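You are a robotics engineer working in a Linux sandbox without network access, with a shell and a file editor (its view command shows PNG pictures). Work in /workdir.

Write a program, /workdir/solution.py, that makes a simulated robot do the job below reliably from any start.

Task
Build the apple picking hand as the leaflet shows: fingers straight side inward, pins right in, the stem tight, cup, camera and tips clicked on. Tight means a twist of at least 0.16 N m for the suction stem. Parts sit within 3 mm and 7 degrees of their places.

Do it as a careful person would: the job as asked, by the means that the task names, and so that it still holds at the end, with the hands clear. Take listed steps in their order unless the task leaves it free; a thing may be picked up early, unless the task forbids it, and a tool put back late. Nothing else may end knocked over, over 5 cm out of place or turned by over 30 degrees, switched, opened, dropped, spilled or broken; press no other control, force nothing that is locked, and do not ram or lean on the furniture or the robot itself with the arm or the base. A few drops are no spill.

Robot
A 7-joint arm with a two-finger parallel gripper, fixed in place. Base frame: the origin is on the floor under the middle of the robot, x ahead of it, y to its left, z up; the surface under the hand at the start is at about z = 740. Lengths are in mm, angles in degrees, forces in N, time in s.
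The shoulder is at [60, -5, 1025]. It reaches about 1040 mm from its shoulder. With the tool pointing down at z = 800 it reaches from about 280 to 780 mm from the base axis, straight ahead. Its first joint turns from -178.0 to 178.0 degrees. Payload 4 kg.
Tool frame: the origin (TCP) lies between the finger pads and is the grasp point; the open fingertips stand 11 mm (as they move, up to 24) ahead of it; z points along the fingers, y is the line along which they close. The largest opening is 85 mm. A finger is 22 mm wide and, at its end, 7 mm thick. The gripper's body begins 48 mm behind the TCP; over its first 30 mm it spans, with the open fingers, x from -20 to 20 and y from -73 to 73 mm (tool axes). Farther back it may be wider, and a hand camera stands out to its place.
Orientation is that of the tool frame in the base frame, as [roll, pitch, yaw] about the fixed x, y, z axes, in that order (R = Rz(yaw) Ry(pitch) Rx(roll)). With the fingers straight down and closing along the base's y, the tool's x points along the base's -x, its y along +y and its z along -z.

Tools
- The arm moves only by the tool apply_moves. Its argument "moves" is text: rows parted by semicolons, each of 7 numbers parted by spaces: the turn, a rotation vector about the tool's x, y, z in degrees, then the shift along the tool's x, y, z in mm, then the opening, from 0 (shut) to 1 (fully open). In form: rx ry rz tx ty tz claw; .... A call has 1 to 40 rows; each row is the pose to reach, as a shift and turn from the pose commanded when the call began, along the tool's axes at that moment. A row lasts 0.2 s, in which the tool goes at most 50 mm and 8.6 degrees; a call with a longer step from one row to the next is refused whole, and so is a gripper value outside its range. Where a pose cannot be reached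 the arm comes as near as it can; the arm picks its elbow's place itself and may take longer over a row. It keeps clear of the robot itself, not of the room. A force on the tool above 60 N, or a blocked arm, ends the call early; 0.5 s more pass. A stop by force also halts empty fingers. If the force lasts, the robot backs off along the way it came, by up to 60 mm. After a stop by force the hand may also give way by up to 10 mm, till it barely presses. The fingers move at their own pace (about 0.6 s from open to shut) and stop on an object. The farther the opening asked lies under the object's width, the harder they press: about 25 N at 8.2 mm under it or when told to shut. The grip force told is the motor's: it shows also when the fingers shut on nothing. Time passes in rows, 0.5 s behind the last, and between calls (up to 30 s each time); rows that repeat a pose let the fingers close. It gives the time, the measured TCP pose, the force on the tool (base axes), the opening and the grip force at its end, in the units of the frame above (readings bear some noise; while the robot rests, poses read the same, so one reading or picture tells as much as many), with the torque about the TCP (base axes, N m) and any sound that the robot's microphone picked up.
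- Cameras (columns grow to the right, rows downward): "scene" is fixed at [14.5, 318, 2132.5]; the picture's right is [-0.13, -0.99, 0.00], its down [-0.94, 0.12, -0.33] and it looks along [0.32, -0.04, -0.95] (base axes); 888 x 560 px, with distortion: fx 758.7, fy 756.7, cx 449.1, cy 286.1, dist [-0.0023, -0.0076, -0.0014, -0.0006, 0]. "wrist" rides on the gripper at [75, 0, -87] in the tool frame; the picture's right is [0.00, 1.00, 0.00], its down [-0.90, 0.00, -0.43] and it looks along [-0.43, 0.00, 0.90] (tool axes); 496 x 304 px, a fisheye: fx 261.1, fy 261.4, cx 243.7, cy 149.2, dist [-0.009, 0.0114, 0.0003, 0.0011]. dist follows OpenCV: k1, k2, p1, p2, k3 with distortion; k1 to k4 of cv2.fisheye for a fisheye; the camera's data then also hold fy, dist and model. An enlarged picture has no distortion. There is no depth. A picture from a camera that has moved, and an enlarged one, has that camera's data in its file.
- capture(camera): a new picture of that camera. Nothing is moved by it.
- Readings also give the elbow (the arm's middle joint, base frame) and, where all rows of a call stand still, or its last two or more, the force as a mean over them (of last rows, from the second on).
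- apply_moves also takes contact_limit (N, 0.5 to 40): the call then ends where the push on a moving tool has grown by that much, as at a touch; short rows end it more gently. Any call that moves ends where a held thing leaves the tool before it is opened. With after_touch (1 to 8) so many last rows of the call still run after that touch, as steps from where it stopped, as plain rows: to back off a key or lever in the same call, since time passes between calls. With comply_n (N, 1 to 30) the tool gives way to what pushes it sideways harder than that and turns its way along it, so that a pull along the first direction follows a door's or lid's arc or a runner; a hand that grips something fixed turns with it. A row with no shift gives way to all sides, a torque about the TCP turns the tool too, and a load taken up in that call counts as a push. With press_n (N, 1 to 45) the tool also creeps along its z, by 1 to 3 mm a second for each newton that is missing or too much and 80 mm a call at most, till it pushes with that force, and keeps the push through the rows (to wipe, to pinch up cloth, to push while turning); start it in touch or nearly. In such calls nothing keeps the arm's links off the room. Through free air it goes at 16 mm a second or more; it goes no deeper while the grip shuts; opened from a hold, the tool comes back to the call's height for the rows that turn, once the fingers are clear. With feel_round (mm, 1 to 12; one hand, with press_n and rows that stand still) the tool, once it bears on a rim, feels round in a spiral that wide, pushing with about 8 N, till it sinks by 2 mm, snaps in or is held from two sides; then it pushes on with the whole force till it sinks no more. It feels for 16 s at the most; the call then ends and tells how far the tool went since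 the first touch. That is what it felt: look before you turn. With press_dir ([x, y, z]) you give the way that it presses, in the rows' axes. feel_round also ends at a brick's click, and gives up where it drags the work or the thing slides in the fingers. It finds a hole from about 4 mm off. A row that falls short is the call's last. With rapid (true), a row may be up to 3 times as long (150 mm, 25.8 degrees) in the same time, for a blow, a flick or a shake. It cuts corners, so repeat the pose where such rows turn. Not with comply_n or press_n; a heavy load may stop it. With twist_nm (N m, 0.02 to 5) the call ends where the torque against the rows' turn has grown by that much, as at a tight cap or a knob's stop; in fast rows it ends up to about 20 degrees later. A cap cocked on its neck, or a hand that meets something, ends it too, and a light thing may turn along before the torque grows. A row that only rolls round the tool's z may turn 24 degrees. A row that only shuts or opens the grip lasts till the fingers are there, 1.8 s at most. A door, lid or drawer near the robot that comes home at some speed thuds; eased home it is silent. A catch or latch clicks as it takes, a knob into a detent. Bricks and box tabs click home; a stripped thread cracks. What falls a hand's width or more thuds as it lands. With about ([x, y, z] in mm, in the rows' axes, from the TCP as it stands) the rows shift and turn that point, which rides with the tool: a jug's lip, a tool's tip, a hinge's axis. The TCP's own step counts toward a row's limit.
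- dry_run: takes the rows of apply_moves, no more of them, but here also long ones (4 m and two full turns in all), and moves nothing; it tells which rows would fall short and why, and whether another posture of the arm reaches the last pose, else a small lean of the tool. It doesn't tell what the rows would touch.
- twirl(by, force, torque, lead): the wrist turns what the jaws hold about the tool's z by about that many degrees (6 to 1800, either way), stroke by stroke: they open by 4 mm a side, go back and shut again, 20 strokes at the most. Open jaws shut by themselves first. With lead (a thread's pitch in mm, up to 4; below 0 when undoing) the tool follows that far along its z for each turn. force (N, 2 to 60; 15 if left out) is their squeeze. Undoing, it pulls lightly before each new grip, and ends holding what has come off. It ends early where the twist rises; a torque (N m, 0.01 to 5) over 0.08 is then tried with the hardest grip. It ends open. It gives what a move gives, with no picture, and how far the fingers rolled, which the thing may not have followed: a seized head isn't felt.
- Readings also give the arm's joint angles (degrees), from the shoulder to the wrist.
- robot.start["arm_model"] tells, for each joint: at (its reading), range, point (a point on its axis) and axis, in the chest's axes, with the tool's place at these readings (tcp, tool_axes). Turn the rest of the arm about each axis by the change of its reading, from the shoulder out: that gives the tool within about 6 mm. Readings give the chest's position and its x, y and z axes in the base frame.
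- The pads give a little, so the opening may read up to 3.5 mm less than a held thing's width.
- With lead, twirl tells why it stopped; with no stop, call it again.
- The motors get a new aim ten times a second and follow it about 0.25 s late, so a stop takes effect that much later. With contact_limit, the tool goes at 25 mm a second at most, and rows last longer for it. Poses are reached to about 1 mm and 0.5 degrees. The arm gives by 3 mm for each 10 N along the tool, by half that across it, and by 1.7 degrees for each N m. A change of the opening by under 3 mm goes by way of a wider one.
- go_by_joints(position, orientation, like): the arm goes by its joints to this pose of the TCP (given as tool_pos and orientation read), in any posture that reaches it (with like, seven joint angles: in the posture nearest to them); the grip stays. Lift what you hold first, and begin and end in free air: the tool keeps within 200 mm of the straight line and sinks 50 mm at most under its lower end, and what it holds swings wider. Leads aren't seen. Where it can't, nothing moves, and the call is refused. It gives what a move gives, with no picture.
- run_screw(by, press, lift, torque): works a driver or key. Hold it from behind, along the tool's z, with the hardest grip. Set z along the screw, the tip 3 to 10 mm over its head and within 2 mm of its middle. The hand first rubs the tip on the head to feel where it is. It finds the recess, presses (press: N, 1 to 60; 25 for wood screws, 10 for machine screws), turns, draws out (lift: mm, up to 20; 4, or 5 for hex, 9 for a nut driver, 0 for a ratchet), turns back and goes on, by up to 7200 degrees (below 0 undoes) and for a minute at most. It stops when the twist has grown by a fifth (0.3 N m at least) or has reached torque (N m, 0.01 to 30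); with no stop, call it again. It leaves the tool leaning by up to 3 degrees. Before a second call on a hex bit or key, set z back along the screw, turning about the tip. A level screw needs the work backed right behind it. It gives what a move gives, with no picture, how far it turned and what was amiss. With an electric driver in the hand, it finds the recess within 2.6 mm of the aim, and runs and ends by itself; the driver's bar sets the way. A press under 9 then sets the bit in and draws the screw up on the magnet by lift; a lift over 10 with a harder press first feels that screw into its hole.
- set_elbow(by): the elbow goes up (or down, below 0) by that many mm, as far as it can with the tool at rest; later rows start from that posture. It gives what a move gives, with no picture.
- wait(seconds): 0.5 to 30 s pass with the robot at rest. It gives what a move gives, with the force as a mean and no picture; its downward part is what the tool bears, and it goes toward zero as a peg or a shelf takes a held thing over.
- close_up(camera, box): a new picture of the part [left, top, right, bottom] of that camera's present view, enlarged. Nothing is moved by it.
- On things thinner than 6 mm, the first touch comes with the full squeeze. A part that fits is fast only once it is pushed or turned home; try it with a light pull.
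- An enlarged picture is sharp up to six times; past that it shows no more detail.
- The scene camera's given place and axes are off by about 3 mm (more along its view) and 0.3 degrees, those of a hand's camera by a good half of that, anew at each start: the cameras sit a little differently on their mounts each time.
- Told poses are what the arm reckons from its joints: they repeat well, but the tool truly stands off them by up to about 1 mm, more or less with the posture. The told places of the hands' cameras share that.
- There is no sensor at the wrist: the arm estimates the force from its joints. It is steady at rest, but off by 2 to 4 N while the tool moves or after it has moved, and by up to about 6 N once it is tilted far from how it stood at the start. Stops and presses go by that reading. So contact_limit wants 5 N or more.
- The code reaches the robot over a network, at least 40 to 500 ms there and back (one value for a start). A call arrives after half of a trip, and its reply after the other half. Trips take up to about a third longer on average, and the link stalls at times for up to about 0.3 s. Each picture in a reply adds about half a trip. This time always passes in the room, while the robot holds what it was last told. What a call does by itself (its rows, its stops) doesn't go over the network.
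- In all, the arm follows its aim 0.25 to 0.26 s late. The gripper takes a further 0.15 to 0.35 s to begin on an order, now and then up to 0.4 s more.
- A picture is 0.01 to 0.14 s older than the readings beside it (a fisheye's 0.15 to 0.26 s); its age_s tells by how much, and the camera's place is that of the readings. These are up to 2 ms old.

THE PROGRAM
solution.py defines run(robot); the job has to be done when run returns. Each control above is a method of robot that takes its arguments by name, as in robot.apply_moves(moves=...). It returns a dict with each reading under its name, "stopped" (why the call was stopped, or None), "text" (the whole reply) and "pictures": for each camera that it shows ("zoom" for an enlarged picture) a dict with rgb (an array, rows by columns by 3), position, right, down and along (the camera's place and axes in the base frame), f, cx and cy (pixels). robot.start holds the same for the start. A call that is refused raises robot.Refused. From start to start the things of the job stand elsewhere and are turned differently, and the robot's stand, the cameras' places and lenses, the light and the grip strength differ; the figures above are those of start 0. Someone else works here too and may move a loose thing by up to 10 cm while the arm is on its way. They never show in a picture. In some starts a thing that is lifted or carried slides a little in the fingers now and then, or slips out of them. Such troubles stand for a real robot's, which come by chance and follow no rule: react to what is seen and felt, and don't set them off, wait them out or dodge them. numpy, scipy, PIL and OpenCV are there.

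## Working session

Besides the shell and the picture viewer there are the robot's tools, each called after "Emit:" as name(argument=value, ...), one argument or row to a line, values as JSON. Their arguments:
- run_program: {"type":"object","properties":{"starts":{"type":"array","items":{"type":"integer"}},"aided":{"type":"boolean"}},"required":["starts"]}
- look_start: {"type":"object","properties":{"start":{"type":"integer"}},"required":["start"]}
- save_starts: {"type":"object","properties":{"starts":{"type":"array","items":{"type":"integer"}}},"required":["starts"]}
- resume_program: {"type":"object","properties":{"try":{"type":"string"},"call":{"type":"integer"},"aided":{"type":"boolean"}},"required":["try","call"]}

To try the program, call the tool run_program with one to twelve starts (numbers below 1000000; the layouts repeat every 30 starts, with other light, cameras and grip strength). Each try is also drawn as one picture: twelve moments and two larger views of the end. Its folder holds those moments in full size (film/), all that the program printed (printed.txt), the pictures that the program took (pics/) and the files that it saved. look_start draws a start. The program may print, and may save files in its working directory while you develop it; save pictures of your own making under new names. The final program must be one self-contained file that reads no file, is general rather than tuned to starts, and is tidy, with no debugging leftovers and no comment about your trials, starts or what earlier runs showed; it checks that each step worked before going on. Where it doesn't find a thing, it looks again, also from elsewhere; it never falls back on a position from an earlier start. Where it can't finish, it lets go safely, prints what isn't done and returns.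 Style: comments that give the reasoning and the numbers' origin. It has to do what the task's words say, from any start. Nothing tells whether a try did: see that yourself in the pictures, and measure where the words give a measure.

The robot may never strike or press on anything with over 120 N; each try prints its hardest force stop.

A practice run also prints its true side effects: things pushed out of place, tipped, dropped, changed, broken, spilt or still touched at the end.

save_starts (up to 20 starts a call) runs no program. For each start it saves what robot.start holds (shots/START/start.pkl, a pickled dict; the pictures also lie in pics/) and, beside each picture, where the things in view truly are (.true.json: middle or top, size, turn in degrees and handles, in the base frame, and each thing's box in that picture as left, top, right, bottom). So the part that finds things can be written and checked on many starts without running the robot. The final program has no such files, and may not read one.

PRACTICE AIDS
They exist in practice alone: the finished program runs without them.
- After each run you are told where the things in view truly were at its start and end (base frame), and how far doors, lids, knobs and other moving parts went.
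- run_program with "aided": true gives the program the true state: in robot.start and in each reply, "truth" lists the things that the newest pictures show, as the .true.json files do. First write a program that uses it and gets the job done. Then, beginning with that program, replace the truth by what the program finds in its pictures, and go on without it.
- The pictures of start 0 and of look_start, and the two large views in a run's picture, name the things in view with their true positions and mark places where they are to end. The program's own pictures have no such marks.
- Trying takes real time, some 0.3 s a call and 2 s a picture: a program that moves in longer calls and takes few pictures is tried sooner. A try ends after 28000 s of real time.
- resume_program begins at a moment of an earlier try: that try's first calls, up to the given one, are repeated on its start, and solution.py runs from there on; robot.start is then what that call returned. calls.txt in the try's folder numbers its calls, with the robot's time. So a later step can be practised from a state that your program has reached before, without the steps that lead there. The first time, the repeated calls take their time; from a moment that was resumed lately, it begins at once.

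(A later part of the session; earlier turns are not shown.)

```bash
cd /workdir; sed -n 1001,1480p solution.py
```

```text
                   for view in views}
        meetings = [(point, pairs) for point, pairs in triangulate(patches, self.table + np.arange(4, 170, 2))
                    if np.linalg.norm((point - spot)[:2]) < 90][:4]
        meetings += carve(views, kind.hue, spot * (1, 1, 0) + Z * self.table, others)
        found = [fitted(pose, (3, 15)) for point, pairs in meetings for pose in poses_by_outline(kind, point, pairs)]
        # It may also have fallen straight into a seat, where little of it shows.
        found += [fitted(self.palm.pose @ seat, (0.5, 0.7)) for seat in self.free_seats(kind)]
        # A free fit always does a little better than one that keeps to the table.
        best = max(map(rated, guesses + list(filter(possible, found))),
                   key=lambda part: part.score + 0.08 * (part in guesses), default=None)
        if best is None or best.score < 0.5:        # in three views at once, that is as good as SURE in one
            return None
        best.tumbled, best.score = True, max(best.score, SURE)
        best.view, best.scale = views[-1], views[-1].scale(best.middle)
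        self.things.append(best)
        return best

    def patches(self, view, colour, known, bridge=5, on_leaflet=False):
        """Blobs of a colour on the table that neither the robot, the leaflet nor these things account for.

        With on_leaflet, they may reach onto it: unlike a printed part, a real one reaches beyond it too.
        """
        robot, leaflet = view.cover(view.screens, grow=5), view.cover([self.one(LEAFLET)], grow=5)
        screened = robot if on_leaflet else robot | leaflet
        found = [blob for blob in blobs(view.masks[colour] & ~screened & ~view.cover(known), bridge)
                 if not view.read(leaflet, blob).all()]
        ground = found and view.masks['brown'] | robot | leaflet | view.cover(self.things)

        def on_table(blob):
            """With table all round, unlike a leaf on the floor."""
            middle = centroid(blob)
            around = middle + ring(np.linalg.norm(blob - middle, axis=1).max() + 5, 0)[:, :2]
            return self.at_hand(view, blob) and view.read(ground, around).mean() > 0.7

        return list(filter(on_table, found))

    def unexplained(self, view, colour, wanted, but=()):
        """Any thing may account for a neutral colour, but only its like shares a part's hue."""
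        known = [thing for thing in self.things if thing not in but and (colour in NEUTRAL or thing.kind is wanted)]
        return self.patches(view, colour, known)

    def hints(self, view, kind):
        """Spots where the view shows at least 30 square mm of a part's colour, but no part for sure."""
        doubtful = [part for part in self.loose(kind) if part.score < SURE]
        spots = [(view.cast(centroid(blob), self.table + 20), cv2.contourArea(blob))
                 for blob in self.unexplained(view, kind.colour, kind, doubtful)[:3]]
        return [spot for spot, area in spots if area > 30 * view.scale(spot) ** 2]

    def add_parts(self, view, kind):
        """Parts that overlap in the picture make one blob, which gives them up one by one."""
        for _ in self.free_seats(kind):
            count = len(self.things)
            for blob in self.unexplained(view, kind.colour, kind)[:6]:
                part = self.find_part(view, kind, blob)
                if part is not None and part.score > LIKELY:
                    self.things.append(part)
            if len(self.things) == count:
                break

    def add_fixture(self, view, kind, lost):
        """Find a rack or the holder that is unknown or lost.

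        A rack that is taken to stand too far along still matches fairly well. So it is also
        looked for anew whenever one of its sort of parts seems to lie outside it.
        """
        old, content = self.one(kind), kind.content
        contested = old is not None and not lost
        if contested and not (content and old.view is view and self.patches(
                view, content.colour, [part for part in self.things if part.kind is content and part.host])):
            return
        if content:
            pitch = int(SLOT_OFFSETS[-1] * view.scale(view.cast(view.centre, self.table + 50)))
            patches = self.patches(view, content.colour, list(filter(None, map(self.seated, content.seats))), pitch)
        else:
            patches = self.unexplained(view, 'grey', kind, [old])
        found = self.find_fixture(view, kind, patches)
        others = [thing for thing in self.solid() if thing.kind not in (kind, content)]
        if lost and content and not found:      # an empty rack has no colour to go by
            found = self.refine(view, old, others, reach=35, yaws=range(-24, 25, 3))
            found = found if found.score >= SURE else None
        elif found and contested:
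            old_score, new_score = (self.refine(view, rack, others, reach=3).score for rack in (old, found))
            found = found if new_score > old_score + 0.04 and apart(old.pose, found.pose)[0] > 8 else None
        if found:
            # Whatever was taken to be in the old one, or where the new one stands, is found anew.
            self.things = [thing for thing in self.besides(old) if not (old and thing.host is old)
                           and not (thing.kind in PARTS and thing.touches(found, -2))] + [found]

    def update(self, view):
        """Check the known things against the view, then account for the colours that are left over."""
        doubtful = [thing for thing in self.things if thing.kind in PARTS and thing.seat is None
                    and thing.score < SURE and view.frames(view.project(thing.middle))]
        self.things = [thing for thing in self.things if thing not in doubtful]
        gone = [thing for thing in self.things
                if thing.kind not in (PALM, LEAFLET) and thing.seat is None and not self.track(view, thing)]
        self.things = [thing for thing in self.things if thing not in gone or thing.kind not in PARTS]
        # A rack comes before the parts that it holds, and plain colours before the doubtful ones.
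        for kind in (FINGER_RACK, PIN_RACK, FINGER, PIN, CUP, STEM, TIP, HOLDER, CAMERA, FILTER):
            if kind in PARTS:
                self.add_parts(view, kind)
            else:
                self.add_fixture(view, kind, self.one(kind) in gone)


# --------------------------------------------------------------------------------------
# The arm.
# --------------------------------------------------------------------------------------
SHOULDER = np.array([60.0, 0.0, 1025.0])
UPPER_ARM, FOREARM, HAND = 420.8, 314.4, 309.5      # between the joints, from the arm model
FULL_OPENING = 85.0
GIVE = np.array([0.15, 0.15, 0.3])                  # mm per N along the tool's axes, as told
OUTWARD_DOWN = frame(-Y, -Z, np.zeros(3))           # fingers down, camera away from the robot
WIDE = (104, 10, 384, 290)                          # boxes of the hand camera: the surroundings,
NEAR = (144, 60, 344, 260)                          # and the held part with its seat


class Trouble(Exception):
    """A step didn't go as planned; a fresh look and another try may mend it."""


class Failure(Exception):
    """The job can't go on."""


def wrist_of(poses):
    """The wrist's centre as seen from the shoulder."""
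    return poses[..., :3, 3] - HAND * poses[..., :3, 2] - SHOULDER


def twist(poses, axis, zero):
    """How far the tool is rolled from direction zero once its z is swung onto axis."""
    x, z = poses[..., :3, 0], poses[..., :3, 2]
    x = x - (z + axis) * (dot(x, axis) / (1.000001 + dot(z, axis)))[..., None]
    return np.degrees(np.arctan2(dot(x, np.cross(zero, axis)), dot(x, zero)))


def outward(points):
    return unit((points - SHOULDER) * (1, 1, 0))


def roll_of(poses):
    """The camera's bearing: 0 is away from the robot. The last joint can't take it through 180."""
    return twist(poses, -Z, outward(poses[..., :3, 3]))


def easy_roll(roll):
    """The nearest roll that leaves the last joint a third of its range to spare."""
    return np.clip(wrap(roll), -120, 120)


def upright_tool(point, roll):
    return shift(point) @ turn(Z * (heading(point - SHOULDER) + roll)) @ OUTWARD_DOWN


def strain(poses):
    """How awkward tool poses are for the arm with its elbow up; infinite near a joint's limit."""
    z, wrist = poses[..., :3, 2], wrist_of(poses)
    span, out = np.linalg.norm(wrist, axis=-1), unit(wrist * (1, 1, 0))
    at_wrist = np.arccos(np.clip((FOREARM ** 2 + span ** 2 - UPPER_ARM ** 2) / (2 * FOREARM * span), -1, 1))
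    dip = (np.arcsin(wrist[..., 2] / span) - at_wrist)[..., None]
    forearm, side = out * np.cos(dip) + Z * np.sin(dip), np.cross(Z, out)
    above = np.cross(forearm, side)
    fifth = np.degrees(np.arctan2(dot(z, side), np.maximum(np.abs(dot(z, above)), 0.3)))
    sixth = np.degrees(np.arccos(np.clip(dot(z, forearm), -1, 1)))
    seventh = np.maximum(np.abs(twist(poses, forearm, above) + fifth), np.abs(roll_of(poses)))
    tilt = np.degrees(np.arccos(np.clip(-z[..., 2], -1, 1)))
    radius = np.linalg.norm(wrist[..., :2], axis=-1)
    cost = np.zeros(span.shape)
    # Each measure: where it begins to cost, the excess that costs 1, and where it is ruled out.
    for measure, easy, dear, limit in ((seventh, 115, 30, 183), (sixth, 100, 8, 113), (tilt, 0, 30, 63),
                                       (span, 685, 20, 724), (-span, -310, 25, -265), (-radius, -250, 30, -200)):
        cost += np.where(measure > limit, np.inf, (np.maximum(measure - easy, 0) / dear) ** 2)
    return cost


def within_reach(pose):
    """The pose, leant about its TCP as far as it takes to keep the elbow a little bent."""
    side = np.cross(Z, outward(pose[:3, 3]))
    for _ in range(60):
        if np.linalg.norm(wrist_of(pose)) <= 725:
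            break
        pose = turn_about(pose[:3, 3], -side) @ pose
    return pose


def crossing(a, b, last_joint):
    """Poses from a (left out) to b that go round the shoulder and never turn the camera past the robot.

    The tool passes through upright halfway, so that the wrist's joints don't wind up over time.
    """
    ends = []
    for pose in (a, b):
        arm = pose[:3, 3] - SHOULDER
        lean = turn_of(turn(-Z * heading(arm)) @ pose @ inverse(turn(Z * roll_of(pose)) @ OUTWARD_DOWN))
        ends.append([heading(arm), np.hypot(*arm[:2]), arm[2], roll_of(pose), *lean])
    ends[0][3] = last_joint + wrap(ends[0][3] - last_joint)     # near 180 only the joint tells the side
    straighten = min(1.0, apart(a, b)[1] / 60)
    way = [a]
    for t in np.linspace(0, 1, 121)[1:]:
        bearing, radius, height, roll, *lean = np.array([1 - t, t]) @ ends
        lean = np.array(lean) * (1 - straighten * np.sin(np.pi * t))
        way.append(within_reach(shift(SHOULDER) @ turn(Z * bearing) @ shift((radius, 0, height))
                                @ turn(lean) @ turn(Z * roll) @ OUTWARD_DOWN))
    rows = [a]
    for pose, following in zip(way[1:], way[2:]):
        length, angle = apart(rows[-1], following)
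        if length > 40 or angle > 7:
            rows += between(rows[-1], pose, 40)
    return (rows + between(rows[-1], b, 40))[1:]


def hand_bodies(tool, opening):
    return [Body(jaws_shape(round(opening)), tool), Body(WRIST, tool)]


LIMBS = [Shape([lathe((60, -60), (60, length + 50), sides=12)], spacing=50) for length in (UPPER_ARM, FOREARM)]


class Arm:
    """The robot in terms of poses. Rows count from the commanded pose, which is kept in aim."""

    def __init__(self, robot):
        self.robot, self.sounds = robot, []
        self.knocked = False        # whether the hand has met something that it didn't know of
        self.note(robot.start)
        self.aim, self.opening, self.tare = self.pose, min(self.width, FULL_OPENING), self.force
        self.mount = inverse(self.pose) @ self.camera_pose(robot.start['pictures']['wrist'])

    @staticmethod
    def camera_pose(picture):
        pose = shift(picture['position'])
        pose[:3, :3] = Rotation.from_matrix(np.c_[picture['right'], picture['down'], picture['along']]).as_matrix()
        return pose

    def note(self, reply):
        self.pose = shift(reply['tool_pos'])
        self.pose[:3, :3] = Rotation.from_euler('xyz', reply['orientation'], degrees=True).as_matrix()
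        self.width, self.squeeze = reply['grip_width'], reply['finger_force']
        self.force = np.array(reply['ft_force'], float)
        self.joints, self.elbow = np.array(reply['joint angles']), np.array(reply['elbow'])
        if reply.get('heard'):
            self.sounds.append(str(reply['heard']))

    def call(self, control, **arguments):
        try:
            reply = getattr(self.robot, control)(**arguments)
        except self.robot.Refused as refusal:
            raise Trouble(f'{control} was refused: {refusal}') from None
        if 'tool_pos' in reply:
            self.note(reply)
        return reply

    def reckon_aim(self):
        """After the robot has moved by itself: the aim is off the pose by the arm's give under its load."""
        load = (self.force - self.tare) @ self.pose[:3, :3]
        self.aim = self.pose @ shift(-GIVE * load)

    def rows(self, poses):
        steps = [inverse(self.aim) @ pose for pose in poses]
        return ';'.join(' '.join(f'{n:.3f}' for n in (*turn_of(step), *step[:3, 3], self.opening / FULL_OPENING))
                        for step in steps)

    def follow(self, poses, **limits):
        """Go through the poses, a row each. Gives the reason if the robot stopped short."""
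        poses = [*poses, poses[-1]]
        for first in range(0, len(poses), 20):      # 20 rows keep a call's turn under half a turn
            rows = poses[first:first + 20]
            stopped = self.call('apply_moves', moves=self.rows(rows), **limits)['stopped']
            if stopped:
                self.reckon_aim()
                return stopped
            self.aim = rows[-1]
        return None

    def move(self, poses, **limits):
        """Follow poses through free air; after a knock, slowly and by feel."""
        stopped = self.follow(poses, **(limits or ({'contact_limit': 15} if self.knocked else {})))
        if stopped:
            self.knocked = self.knocked or (not limits and 'force' in stopped)
            raise Trouble('the arm ' + stopped.split(';')[0])
        # Friction leaves the tool up to 0.5 mm off its aim at random; what is left is my own error.
        length, angle = apart(self.aim, self.pose)
        self.aim, self.tare = blend(self.aim, self.pose, 1.0 if length > 1.5 or angle > 1 else 0.5), self.force

    def go(self, goal, step=25.0, **limits):
        self.move(between(self.aim, goal, step), **limits)

    def grip(self, opening):
        self.opening = float(np.clip(opening, 0, FULL_OPENING))
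        for _ in range(3):      # now and then the gripper begins so late that the call is over
            self.follow([self.aim])
            if abs(self.width - self.opening) < 1.5 or (self.width > self.opening and self.squeeze > 0.6):
                break

    def pinch(self, width):
        """Hold a part lightly: 1.5 mm under its width gives about 4 N.

        With the part at the pads' edge, the gripper may squeeze hard or open again by itself.
        Then the grip is taken anew, and in the end a firm one has to do.
        """
        for _ in range(3):
            self.opening = width - 1.5
            if not self.follow([self.aim] * 10) and 0.6 < self.squeeze < 10:
                return
            self.grip(width + 8)
        self.grip(0)

    def press(self, direction, force, **options):
        """Push along a direction of the base frame, then take the load off without drawing back."""
        self.call('apply_moves', moves=self.rows([self.aim] * 8), press_n=force,
                  press_dir=[float(n) for n in direction @ self.aim[:3, :3]], **options)
        self.reckon_aim()
        pressed = self.pose
        self.follow(between(self.aim, pressed, 5))
        return pressed

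    def unwind(self, point):
        """Go by the joints to point, fingers down, in the posture that strain assumes."""
        wrist = wrist_of(upright_tool(point, 0))
        span = np.linalg.norm(wrist)
        at_shoulder = np.arccos((UPPER_ARM ** 2 + span ** 2 - FOREARM ** 2) / (2 * UPPER_ARM * span))
        second = np.degrees(np.arccos(wrist[2] / span) - at_shoulder)
        fourth = np.degrees(np.arccos((span ** 2 - UPPER_ARM ** 2 - FOREARM ** 2) / (2 * UPPER_ARM * FOREARM)))
        roll = easy_roll(self.joints[6])
        angles = Rotation.from_matrix(upright_tool(point, roll)[:3, :3]).as_euler('xyz', degrees=True)
        like = (heading(wrist), second, 0, fourth, 0, 180 - second - fourth, roll)
        self.call('go_by_joints', position=[float(n) for n in point], orientation=[float(n) for n in angles],
                  like=[float(n) for n in like])
        self.aim, self.tare = self.pose, self.force

    @property
    def wound_up(self):
        """Whether the elbow has drifted to one side, or the wrist has turned over."""
        side = unit(np.cross(Z, wrist_of(self.pose)))
        return abs((self.elbow - SHOULDER) @ side) > 120 or abs(self.joints[2]) > 80 or abs(self.joints[4]) > 130

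    def hand_view(self, box):
        picture = self.call('close_up', camera='wrist', box=list(box))['pictures']['zoom']
        return View(picture, self.pose @ self.mount, hand_bodies(self.pose, self.width)[:1])

    def scene_view(self, box):
        picture = self.call('close_up', camera='scene', box=[int(n) for n in box])['pictures']['zoom']
        limbs = [Body(limb, shift(self.elbow) @ turn(turn_onto(Z, end - self.elbow)))
                 for limb, end in zip(LIMBS, (SHOULDER, SHOULDER + wrist_of(self.pose)))]
        return View(picture, self.camera_pose(picture), hand_bodies(self.pose, self.width) + limbs)

    def calibrate_camera(self):
        """The hand camera sits a few mm off its told place; the pads in its picture show by how much."""
        view = self.hand_view(WIDE)
        view.screens, jaws = [], Body(jaws_shape(round(self.width, 1)), self.pose)
        right, down, along = view.pose[:3, :3].T
        start = view.sweep(jaws.shape, [shift(along * depth) @ jaws.pose for depth in range(-6, 7, 2)],
                           grid(6, 0.4, right, down), [])
        jaws.pose = view.fit(jaws, [], (2, 2, 3, 0.1, 0.1, 0.15), view.pose, start)
        if view.match(jaws, []) < SURE:
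            return False
        self.mount = inverse(jaws.pose) @ view.pose
        return True


# --------------------------------------------------------------------------------------
# Planning: a grasp has to suit both where the part is and where it goes.
# --------------------------------------------------------------------------------------
STAND_OFF = 50.0        # the hand waits this far back from a grasp: clear of the part, which is mid-picture
MARGINS = (6, 2, 0.8)   # from loose neighbours: roomy if it can be had, at the least the error of a look
SNUG = 1.2              # from the table and from what the part sits in, which are measured closely
RAKE_DEPTH = 2.0        # under the point of touch: by the arm's give that makes about 6 N
LEANS = (0, 6, 12, 18, 24, 31, 40, 50, 60, 70, 80, 90)

# A place for a part: its pose there, the ways out (lists of shifts), what it sits in, its seat.
Berth = collections.namedtuple('Berth', 'pose exits host seat')
# The part's pose in the tool frame, its width between the pads, and how poor a hold that is.
Grasp = collections.namedtuple('Grasp', 'hold width cost')
# The tool's pose at a berth, the part's way out, and how wide the jaws may open there.
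Visit = collections.namedtuple('Visit', 'berth tool exit opening cost')
# Which part to take, by what grasp and visit, and the berth to bring it to.
Plan = collections.namedtuple('Plan', 'part grasp visit goal')


@functools.lru_cache(maxsize=None)
def grasps_of(kind):
    """All ways to hold a part: the hand leans about the line along which the pads close."""
    grasps = []
    for (number, (grip, width, floor)), lean, side, across, rise in itertools.product(
            enumerate([*kind.grips, *kind.hauls]), LEANS, (1, -1), (11, 7.5, 4.5), (0, 3, 7)):
        haul = number >= len(kind.grips)
        held = place(inverse(grip), kind.shape.corners)[:, 2].max() - floor - rise
        if held < 5 or (lean, side, across) == (0, -1, 11) or (haul and (rise or lean not in (0, 31, 60, 90))):
            continue
        cost = (4 if haul else 0.3 * number) + (11 - across) ** 2 / 20 + rise / 3
        sin, cos = np.sin(np.radians(lean)) + 1e-9, np.cos(np.radians(lean)) + 1e-9
        # The pads' leading corner reaches past the part's axis by across, and the axis leaves the
        # pads, by their end or by their side, at the grip's floor. The corner is rounded by 5 mm.
        across = max(across, 4.5 + 5 * (sin + cos - 1))
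        abreast = np.array([side * (11 - across * cos), 0, fingertip(width) - across * sin])
        inside = min(across * sin / cos, (22 - across * cos) / sin)
        hold = frame(Y, np.array([side * sin, 0, -cos]), abreast) @ shift(-Z * (inside + floor + rise))
        grasps.append(Grasp(hold @ inverse(grip), width, cost))
    # The jaws must not meet a wider stretch of the part first.
    return [grasp for grasp in grasps
            if not Body(kind.shape, grasp.hold).touches(Body(jaws_shape(grasp.width + 3), np.eye(4)), 0)]


def socket_berth(kind, pose, host, seat=None):
    """A part leaves a seat or a slot along its axis; a pin must also clear the finger's bulge."""
    depth = (host.kind if seat is None else kind).depth + (14 if kind is PIN else 8)
    return Berth(pose, [[pose[:3, 2] * depth]], host, seat)


class Planner:
    def __init__(self, world, arm):
        self.world, self.arm = world, arm

    def clear(self, bodies, obstacles, margin, host=None):
        def room(thing):
            return min(margin, SNUG) if host is not None and host in (thing, thing.host) else margin

        return (all(body.heights.min() > self.world.table + min(margin, SNUG) for body in bodies)
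                and not any(body.touches(thing, room(thing)) for body in bodies for thing in obstacles))

    def table_berth(self, pose):
        """From the table a part goes straight up, or first out from under the palm's rim."""
        away = unit((pose[:3, 3] - self.world.palm.pose[:3, 3]) * (1, 1, 0))
        return Berth(pose, [[30 * Z]] + [[3 * Z + out * away, 30 * Z + out * away] for out in (15, 35)], None, None)

    def berth_of(self, part):
        if part.host is None:
            return self.table_berth(part.pose)
        return socket_berth(part.kind, part.pose, part.host, part.seat)

    def seat_pose(self, kind, seat):
        """A tip's seat is its finger's stud, which the play in the socket lets stand up to 3 mm off."""
        if kind is TIP:
            number = next(n for n, other in enumerate(TIP.seats) if other is seat)
            return self.world.seated(FINGER.seats[number]).pose @ inverse(FINGER.seats[number]) @ seat
        return self.world.palm.pose @ seat

    def free_spots(self, obstacles):
        """The three roomiest spots within easy reach. Lying between things, they are on the table."""
        middles = np.array([thing.middle for thing in obstacles if thing.score >= SURE or thing.kind not in PARTS])
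        spots = np.vstack([(a + b) / 2 for a, b in itertools.combinations([*middles, *self.world.vacated], 2)]
                          + self.world.vacated) * (1, 1, 0) + Z * self.world.table
        taken = np.vstack([place(thing.pose, thing.shape.probes[::3]) for thing in obstacles])
        room = np.linalg.norm(spots[:, None, :2] - taken[:, :2], axis=2).min(axis=1)
        merit = np.minimum(room, 110) - 0.2 * np.abs(np.linalg.norm((spots - SHOULDER)[:, :2], axis=1) - 520)
        chosen = []
        for spot in spots[np.argsort(-merit)]:
            if all(np.linalg.norm(spot - other) > 80 for other in chosen):
                chosen.append(spot)
        return chosen[:3]

    def seat_berth(self, kind, seat):
        return socket_berth(kind, self.seat_pose(kind, seat), self.world.palm, seat)

    def free_seats(self, kind):
        return [self.seat_berth(kind, seat) for seat in self.world.free_seats(kind)]

    def free_slots(self, kind):
        """Fingers can't stand on the table, but they can in their rack."""
        rack = self.world.one(FINGER_RACK)
        poses = [rack.pose @ slot for slot in rack.kind.slots] if rack and kind is FINGER else []
        return [socket_berth(kind, pose, rack) for pose in poses
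                if all(apart(pose, other.pose)[0] > 20 for other in self.world.loose(kind))]

    def stopovers(self, kind, obstacles):
        """Lists of berths from which a new grasp can do better, the handiest first."""
        yield self.free_slots(kind)
        for rest, spot in itertools.product(kind.rests, self.free_spots(obstacles)):
            # Laid crosswise to the arm, a part can be taken from either end with the camera either way.
            standing = rest[2, 2] > 0.98
            poses = [shift(spot + Z * (0 if standing else 3))
                     @ turn(Z * (heading(spot - SHOULDER) + yaw - heading(rest[:3, 2]))) @ rest
                     for yaw in ((0, 45, 90, 135) if standing and not kind.round else (100, 260))]
            yield [self.table_berth(pose) for pose in poses
                   if not any(Body(kind.shape, pose).touches(thing, 10) for thing in obstacles)]

    def options(self, kind, grasp, berths):
        """(cost, berth, tool pose) for all the poses within the arm's range, the cheapest first."""
        if not berths:
            return []
```

```bash
cd /workdir; sed -n 1481,1900p solution.py
```

```text
        tools = np.array([berth.pose for berth in berths])[:, None] @ kind.twins @ inverse(grasp.hold)
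        lifted = np.array([shift(berth.exits[0][-1]) for berth in berths])[:, None] @ tools
        costs = np.max([strain(poses) for poses in (tools, tools @ shift(-STAND_OFF * Z), lifted)], axis=0)
        # The root makes a plan stick once the hand has turned to it.
        costs += 0.3 * np.linalg.norm(tools[..., :3, :3] - self.arm.pose[:3, :3], axis=(-1, -2)) ** 0.5
        return sorted(((costs[at], berths[at[0]], tools[at]) for at in zip(*np.nonzero(np.isfinite(costs)))),
                      key=lambda option: option[0])

    def visit(self, kind, grasp, options, obstacles, margin, budget=np.inf):
        """The first of the options at which the hand, open or holding the part, comes and goes freely."""
        def and_above(pose):
            return [pose] + [within_reach(shift(Z * up) @ pose) for up in (35, 70, 110, 150)]

        def hand_clear(poses, opening):
            return all(self.clear(hand_bodies(pose, opening), obstacles, margin, berth.host) for pose in poses)

        def exit_clear(exit):
            poses = [shift(exit[0] / 2) @ tool, shift(exit[0]) @ tool, *and_above(shift(exit[-1]) @ tool)]
            in_the_way = [thing for thing in obstacles if berth.host is None or berth.host not in (thing, thing.host)]
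            return hand_clear(poses, grasp.width) and not any(
                Body(kind.shape, pose @ grasp.hold).touches(thing, margin - 3)
                for pose in poses for thing in in_the_way)

        for cost, berth, tool in options:
            if cost >= budget:
                break
            if not hand_clear([tool], grasp.width):
                continue
            way_in = [tool, tool @ shift(-Z * STAND_OFF / 2), *and_above(tool @ shift(-Z * STAND_OFF))]
            spare = next((spare for spare in (16, 8) if hand_clear(way_in, grasp.width + spare)), None)
            exit = spare and next((exit for exit in berth.exits if exit_clear(exit)), None)
            if exit:
                return Visit(berth, tool, exit, grasp.width + spare, cost)
        return None

    def carry(self, part, berths, obstacles):
        """The cheapest plan that takes a part to one of these berths, or None."""
        kind, grasps = part.kind, grasps_of(part.kind)
        starts = [self.options(kind, grasp, [self.berth_of(part)]) for grasp in grasps]
        ends = [here and self.options(kind, grasp, berths) for grasp, here in zip(grasps, starts)]
        # A tight fit costs as much as leaning by 35 degrees at both ends.
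        bounds = sorted((grasps[n].cost + starts[n][0][0] + ends[n][0][0] + 3 * tight, n, tight)
                        for n in range(len(grasps)) if ends[n] for tight in range(len(MARGINS)))
        best, least = None, np.inf
        for bound, n, tight in bounds:
            if bound >= least:
                break
            grasp, margin, spent = grasps[n], MARGINS[tight], grasps[n].cost + 3 * tight
            first = self.visit(kind, grasp, starts[n], obstacles, margin, least - spent - ends[n][0][0])
            second = first and self.visit(kind, grasp, ends[n], obstacles, margin, least - spent - first.cost)
            if second:
                best, least = Plan(part, grasp, first, second.berth), spent + first.cost + second.cost
        return best

    def plan(self, part):
        """What to carry where, so that this part gets to a seat or at least a step nearer; else None."""
        kind, world = part.kind, self.world
        obstacles = world.besides(part)
        plan = self.carry(part, self.free_seats(kind), obstacles)
        if plan is None and kind is FINGER:
            # A hand that has to lean to reach the rack can't serve the far socket. A finger that is
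            # in already can be taken upright, though, and so move over to make room.
            for other in filter(None, map(world.seated, kind.seats)):
                if plan is None and self.carry(part, [self.seat_berth(kind, other.seat)],
                                               [thing for thing in obstacles if thing is not other]):
                    plan = self.carry(other, self.free_seats(kind), world.besides(other))
        return plan or self.detour(part, obstacles)

    def revise(self, plan):
        """The same plan for a part that has been seen anew, as long as the hand all but fits; else None."""
        part = plan.part
        options = [option for option in self.options(part.kind, plan.grasp, [self.berth_of(part)])
                   if apart(option[2], plan.visit.tool)[1] < 7]
        visit = self.visit(part.kind, plan.grasp, options, self.world.besides(part), -1)
        return visit and plan._replace(visit=visit._replace(opening=plan.visit.opening))

    def detour(self, part, obstacles):
        """A plan that lays a part anew, if it can be had so that the next grasp gets it further."""
        kind, fallback = part.kind, None
        for berths in self.stopovers(kind, obstacles):
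            berths = [berth for berth in berths if sum(apart(berth.pose, part.pose)) > 40]
            while plan := self.carry(part, berths, obstacles):
                laid = Thing(kind, plan.goal.pose, 0.0)
                laid.pose = shift(Z * (self.world.table - laid.heights.min())) @ laid.pose
                if plan.goal.host or self.carry(laid, self.free_seats(kind) + self.free_slots(kind), obstacles):
                    return plan
                fallback, berths = fallback or plan, [berth for berth in berths if berth is not plan.goal]
        return fallback

    def slide(self, rack, goal):
        """A plan that slides the pin rack straight to a new pose by one of its posts, or None."""
        obstacles = [thing for thing in self.world.things if rack not in (thing, thing.host)]
        for post in POSTS:
            way = between(rack.pose @ post, goal @ post, 10)
            # It may stand in touch with a neighbour, and brush past that.
            if any(Body(rack.shape, pose @ inverse(post)).touches(thing, -0.5) for pose in way for thing in obstacles):
                continue
            plan = self.carry(Thing(POST, rack.pose @ post, 0.0), [self.table_berth(goal @ post)], obstacles)
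            if plan and all(self.clear(hand_bodies(pose @ inverse(plan.grasp.hold), plan.grasp.width), obstacles, SNUG)
                            for pose in way):
                return plan
        return None

    def make_room(self, rack):
        """The shortest slide after which all the rack's pins can be drawn with room to spare, or None."""
        others = [thing for thing in self.world.things if rack not in (thing, thing.host)]

        def drawable(pin):
            berths, obstacles = [self.berth_of(pin)], others + [pin.host]
            return (any(self.visit(PIN, grasp, self.options(PIN, grasp, berths), obstacles, MARGINS[0] + 3)
                        for grasp in grasps_of(PIN) if grasp.cost == 0)
                    and self.carry(pin, self.free_seats(PIN), obstacles))

        changes = [shift(offset) @ turn_about(rack.middle, Z * yaw) for offset in grid(140, 20) for yaw in (0, -20, 20)]
        for change in sorted(changes, key=lambda change: sum(apart(rack.pose, change @ rack.pose))):
            moved = Thing(PIN_RACK, change @ rack.pose, 0.0)
            pins = [Thing(PIN, change @ pin.pose, pin.height, moved) for pin in self.world.things if pin.host is rack]
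            if not any(moved.touches(thing, 4) for thing in others) and all(map(drawable, pins)):
                if plan := self.slide(rack, moved.pose):
                    return plan
        return None

    def rake(self, part):
        """A tool pose with the shut fingers on a hemmed-in part, and the shift that draws it toward the open."""
        obstacles, corners = self.world.besides(part), part.shape.painted_corners
        plumb = place(part.pose, (corners.min(0) + corners.max(0)) / 2) + Z * np.arange(0, 60, 0.5)[:, None]
        top = plumb[part.hides(plumb, plumb[-1] + 100 * Z, grow=0).argmin()]
        taken = np.vstack([place(thing.pose, thing.shape.probes) for thing in obstacles])
        taken = taken[taken[:, 2] > part.heights.min() - 1]
        ways = ring(30, 0, sides=24)
        for way in sorted(ways, key=lambda way: -np.linalg.norm((taken - top - way)[:, :2], axis=1).min()):
            if any(Body(part.shape, shift(share * way + 2 * Z) @ part.pose).touches(thing, -2)
                   for share in (0.3, 0.6, 1) for thing in obstacles):
                continue
            for tilt, roll in itertools.product((0, 25, 50), sorted(range(-150, 151, 30), key=abs)):
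                tool = turn_about(top, tilt * np.cross(Z, unit(way))) @ upright_tool(top, roll)
                tool = shift(top - outermost(place(tool, jaws_shape(0).painted_corners), -Z) - RAKE_DEPTH * Z) @ tool
                poses = [shift(share * way + up * Z) @ tool @ shift(-back * STAND_OFF * Z)
                         for share in (0, 0.5, 1) for back, up in ((0, 0), (0.5, 0), (1, 0), (1, 40), (1, 90))]
                if np.isfinite(strain(np.array(poses[:3]))).all() and all(
                        self.clear(hand_bodies(pose, 0), obstacles, -RAKE_DEPTH) for pose in poses):
                    return tool, way
        raise Trouble(f'the hand has no room at the {part.kind.name}')

    def put(self, kind, grasp, goal):
        """The visit that sets the held part down: at goal if the grasp still allows it; with no goal, aside."""
        def choices():
            if goal is not None:
                yield [goal if goal.seat is None else self.seat_berth(kind, goal.seat)]
                yield self.free_seats(kind)
            yield from self.stopovers(kind, self.world.things)
            # If it can't be set on a side of its own, it is lowered to the table just as it hangs.
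            tools = [upright_tool(spot, roll) for spot in self.free_spots(self.world.things) for roll in (0, 90)]
            hanging = Body(kind.shape, upright_tool(np.zeros(3), 0) @ grasp.hold)
            rise = max(-hanging.heights.min(), fingertip(grasp.width) + 2)
            yield [self.table_berth(shift(rise * Z) @ tool @ grasp.hold) for tool in tools]

        for berths in choices():
            options = self.options(kind, grasp, berths)
            # The last margin lets a part that has slid a little still go in.
            for margin in (*MARGINS, -1.5):
                visit = self.visit(kind, grasp, options, self.world.things, margin)
                if visit:
                    return visit
        raise Trouble(f'there is no room to put the {kind.name} down')

    def route(self, goal, opening, load=()):
        """Poses that take the hand, with the bodies in load (tool frame), up, across and down to goal."""
        def bodies(tool):
            return hand_bodies(tool, opening) + [Body(body.shape, tool @ body.pose) for body in load]

        def raised(tool, floor):
            return within_reach(shift(Z * max(0, floor - min(body.heights.min() for body in bodies(tool)))) @ tool)

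        start, things = self.arm.aim, self.world.things
        length, angle = apart(start, goal)
        direct = between(start, goal, 15)
        if length < 8 and angle < 6:
            return direct
        if length < 140 and angle < 35 and all(self.clear(bodies(pose), things, 5) for pose in direct):
            return direct
        # Loose things may have been moved unseen, so the hand crosses above the tallest of them.
        lowest = max([self.world.table + 45] + [thing.heights.max() for thing in things
                                                if thing.kind not in (PALM, LEAFLET) and thing.seat is None]) + 18
        for floor in lowest + np.arange(0, 260, 25):
            up, over = raised(start, floor), raised(goal, floor)
            across = crossing(up, over, self.arm.joints[6])
            halves = [blend(a, b, 0.5) for a, b in zip([up, *across], across)]
            if all(self.clear(bodies(pose), things, 12) for pose in across + halves):
                return between(start, up, 25) + across + between(over, goal, 25)
        raise Trouble('there is no clear way for the hand')


# --------------------------------------------------------------------------------------
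# The job.
# --------------------------------------------------------------------------------------
TOUCH = 7.0         # N: just over the force reading's error in motion
PRESS = 14.0        # N: enough for the clicks; from about 20 N the parts slide between the pads
SHOVE = 18.0        # N: with the shut fingers, for a part that stands proud; the stop's lag adds about 7
HOME = 1.2          # mm: a part this near its seat is in; the task allows 3
ASKEW = 5.0         # degrees: the task allows 7
TIGHT = 0.22        # N m: a good third over the 0.16 that is asked for
PITCH = 1.5         # mm a turn, of the stem's thread


class Builder:
    def __init__(self, robot):
        self.arm, self.world = Arm(robot), World()
        self.planner = Planner(self.world, self.arm)
        scene = robot.start['pictures']['scene']
        self.whole_scene = View(scene, Arm.camera_pose(scene), [])
        self.scene_error, self.done = np.zeros(3), []
        self.kind = self.grasp = self.goal = None       # of the part in the hand
        self.wary = False       # whether the present part has given trouble, and so may lie anyhow
        self.fumbles = 0        # grasps in a row that came to nothing
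        self.rack_home = None   # where the pin rack belongs, while it is slid aside
        self.pin_lifts = collections.deque((-0.3, -0.8, 0.2))       # mm: heights to try in a post's hole

    # ---- getting about and looking ----

    def travel(self, goal):
        arm = self.arm
        load = [Body(self.kind.shape, self.grasp.hold)] if self.grasp else []
        for fell_short in (False, True):
            if fell_short or (arm.wound_up and apart(arm.pose, goal)[0] > 140):
                self.unwind()
            arm.move(self.planner.route(goal, arm.width, load))
            length, angle = apart(arm.pose, goal)
            if length < 6 and angle < 3:
                return
        raise Trouble('the arm fell short of its goal')

    @contextlib.contextmanager
    def venture(self, opening=None):
        """Work close to things from the present pose. On trouble, open the jaws this far and come back."""
        haven = self.arm.aim
        try:
            yield
        except Trouble:
            if opening and self.arm.opening < opening:
                self.arm.grip(opening)
            self.arm.follow(between(self.arm.aim, haven, 8))
            raise

    def unwind(self):
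        """Put the arm's posture right. The hand may swing for that, so it first rises over the leaflet."""
        point = (SHOULDER + 420 * outward(self.arm.pose[:3, 3])) * (1, 1, 0) + Z * (self.world.table + 340)
        above = within_reach(shift(Z * (point[2] - self.arm.pose[2, 3])) @ self.arm.aim)
        self.arm.move(between(self.arm.aim, above, 40))
        with contextlib.suppress(Trouble):      # rows still work in an odd posture, if not everywhere
            self.arm.unwind(point)

    def look(self):
        view = self.arm.hand_view(WIDE)
        self.world.update(view)
        return view

    def hover(self, point, height=170, roll=None):
        """Go above a point, which the hand camera then has near the middle of its picture."""
        roll = easy_roll(roll_of(self.arm.pose)) if roll is None else roll
        radius = np.clip(np.linalg.norm((point - SHOULDER)[:2]), 290, 800)
        for up in range(height, 420, 25):
            spot = (SHOULDER + radius * outward(point)) * (1, 1, 0) + Z * (self.world.table + up)
            pose = within_reach(upright_tool(spot, roll))
            if self.planner.clear(hand_bodies(pose, FULL_OPENING), self.world.things, 20):
                break
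        self.travel(pose)
        if self.arm.opening < 50:
            self.arm.grip(60)

    def scene_view(self, point, half_width):
        whole = self.whole_scene
        half = np.minimum(half_width * whole.scale(point) * whole.size / whole.size[0], whole.size / 2)
        centre = np.clip(whole.project(point), half, whole.size - half)
        view = self.arm.scene_view((*(centre - half), *(centre + half)))
        view.pose = shift(self.scene_error) @ view.pose
        return view

    def lookouts(self, near):
        """Points from above which the hand camera covers the table, the nearest first."""
        points = [SHOULDER + place(turn(Z * np.clip(heading(near - SHOULDER) + bearing, -75, 75)), radius * X)
                  for radius, bearings in ((450, (-50, 0, 50)), (720, (-45, -15, 15, 45))) for bearing in bearings]
        return sorted(points, key=lambda point: np.linalg.norm((point - self.arm.pose[:3, 3])[:2]))

    def step_aside(self):
        """Draw the arm back to one side and then the other, first away from the scene camera."""
        ahead = self.world.palm.middle - SHOULDER
        away = -1 if np.cross(ahead, self.whole_scene.eye - SHOULDER)[2] > 0 else 1
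        for side in (away, -away):
            bearing = np.clip(heading(ahead) + side * 60, -70, 70)      # a mast may stand beside the robot
            with contextlib.suppress(Trouble):
                self.hover(SHOULDER + place(turn(Z * bearing), 300 * X), 320)
            yield

    def overlook(self):
        view = self.scene_view(self.world.palm.middle - 60 * outward(self.world.palm.middle), 640)
        self.world.update(view)
        return view

    def glimpses_of_palm(self):
        """Where the palm seems to be: by the scene camera, and failing that from over the table."""
        yield self.world.find_palm(self.scene_view(self.arm.pose[:3, 3], 2000))
        for point in self.lookouts(self.arm.pose[:3, 3]):
            with contextlib.suppress(Trouble):
                self.hover(point, 320, roll=0)
            yield self.world.find_palm(self.scene_view(point, 2000))
            yield self.world.find_palm(self.arm.hand_view(WIDE))

    def survey(self):
        """Find the kit from above, then measure the palm closely with the hand camera."""
        world = self.world
        self.unwind()
        for guess in filter(None, self.glimpses_of_palm()):
            world.things, leaflets = [guess], []
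            for _ in itertools.chain([None], self.step_aside()):
                leaflets.append(world.find_leaflet(self.scene_view(guess.middle, 900)))
                world.things = world.besides(world.one(LEAFLET)) + [max(leaflets, key=lambda thing: thing.score)]
                self.overlook()
                if world.one(LEAFLET).score > 0.5 and all(map(world.one, (*PARTS, FINGER_RACK, PIN_RACK, HOLDER))):
                    break
            for roll in (None, -90, 90):
                with contextlib.suppress(Trouble):
                    self.hover(guess.middle, 200, roll)
                if not self.arm.calibrate_camera():
                    continue
                view = self.arm.hand_view(WIDE)
                palm, before = world.find_palm(view), guess.pose
                if palm:
                    world.anchor_palm(view.fit(palm, [], (3, 3, 5, 0.01, 0.01, 2)))
                    guess.score, self.scene_error = palm.score, (guess.pose - before)[:3, 3]
                    world.update(view)
                    return
        raise Trouble('the palm was not found')

    def study(self, kind, spot):
        """Look at a spot from above, and from two more sides unless that settles it. Gives the part there."""
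        world, views, part, first = self.world, [], None, easy_roll(roll_of(self.arm.pose))
        for roll in [first] + sorted((-115, 0, 115), key=lambda roll: abs(roll - first))[1:]:
            self.hover(spot, roll=roll)
            views.append(self.look())
            seen = [part for part in world.loose(kind) if part.view is views[-1]]
            before, part = part, min(seen, key=lambda part: np.linalg.norm(part.middle - spot), default=None)
            # From one side alone, a part that lies on the table can pass for one that stands.
            if part and (part.settled and (part.host or part is before) if self.wary else part.score >= SURE):
                if np.linalg.norm(part.middle - spot) < 40 or not world.missing(kind):
                    return part
        return world.find_tumbled(views, kind, spot)

    def leads(self, kind):
        """Lists of spots where a missing part may be. Each further list takes a wider search."""
        world = self.world
        yield [part.middle for part in world.loose(kind) if part.score < SURE]
        self.hover(self.arm.pose[:3, 3], 220)
        yield world.hints(self.look(), kind)
        for _ in self.step_aside():
            yield world.hints(self.overlook(), kind)
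        for fixture in filter(None, map(world.one, (PALM, FINGER_RACK, PIN_RACK, HOLDER))):
            yield [fixture.middle]
        # From beside the palm the camera sees in under its disc.
        for point in [*place(world.palm.pose, ring(110, 0, sides=4)), *self.lookouts(world.palm.middle)]:
            with contextlib.suppress(Trouble):
                self.hover(point, 220, easy_roll(heading(point - world.palm.middle) - heading(point - SHOULDER)))
            yield world.hints(self.look(), kind)

    def muster(self, kind):
        """Search until all the parts of this kind are known: one that has fallen may lie in the way."""
        studied = []
        for spots in self.leads(kind):
            for spot in spots:
                if self.world.missing(kind) and all(np.linalg.norm((spot - old)[:2]) > 20 for old in studied):
                    studied.append(spot)
                    self.study(kind, spot)
            if not self.world.missing(kind):
                return

    def locate(self, kind):
        """A part of this kind that is not yet done with, just seen by the hand camera."""
        for _ in range(4):
            self.muster(kind)
            parts = [part for part in self.world.things
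                     if part.kind is kind and part.score >= SURE and not part.checked]
            if not parts:
                break
            # Strays go first, then the nearer parts: that leaves room to lean the hand toward the farther ones.
            part = min(parts, key=lambda part: (part.host is not self.world.palm, part.host is not None,
                                                np.linalg.norm(part.middle - SHOULDER)))
            part = part if part.tumbled else self.study(kind, part.middle)
            if part:
                return part
        raise Failure(f'no {kind.name} was found')

    # ---- taking a part ----

    def take(self, part):
        arm, kind, plan = self.arm, part.kind, None
        for looks in range(5):
            # Looks from two sides differ by a millimetre, and each might favour a grasp from the other.
            plan = (looks > 1 and self.planner.revise(plan._replace(part=part))) or self.planner.plan(part)
            if plan is None and looks == 0:     # those of its like may be what is in the way
                for other in self.world.loose(kind):
                    if other is not part and other.settled and self.planner.plan(other):
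                        return self.take(other)
            if part.host is None and (plan is None or self.fumbles > 1):
                return self.rake(part)
            if plan is None and part.host.kind is PIN_RACK and (slide := self.planner.make_room(part.host)):
                return self.slide_rack(part.host, slide)
            if plan is None:
                raise Trouble(f'the hand has no room to take the {kind.name}')
            part, grasp, visit, self.goal = plan
            ready = visit.tool @ shift(-STAND_OFF * Z)
            length, angle = apart(arm.pose, ready)
            if length < 7 and angle < 5:
                break
            arm.grip(visit.opening)
            self.travel(ready)
            self.look()
            if part not in self.world.things:
                near = [other for other in self.world.loose(kind) if np.linalg.norm(other.middle - part.middle) < 15]
                if not near:
                    raise Trouble(f'the {kind.name} is no longer where it was')
```

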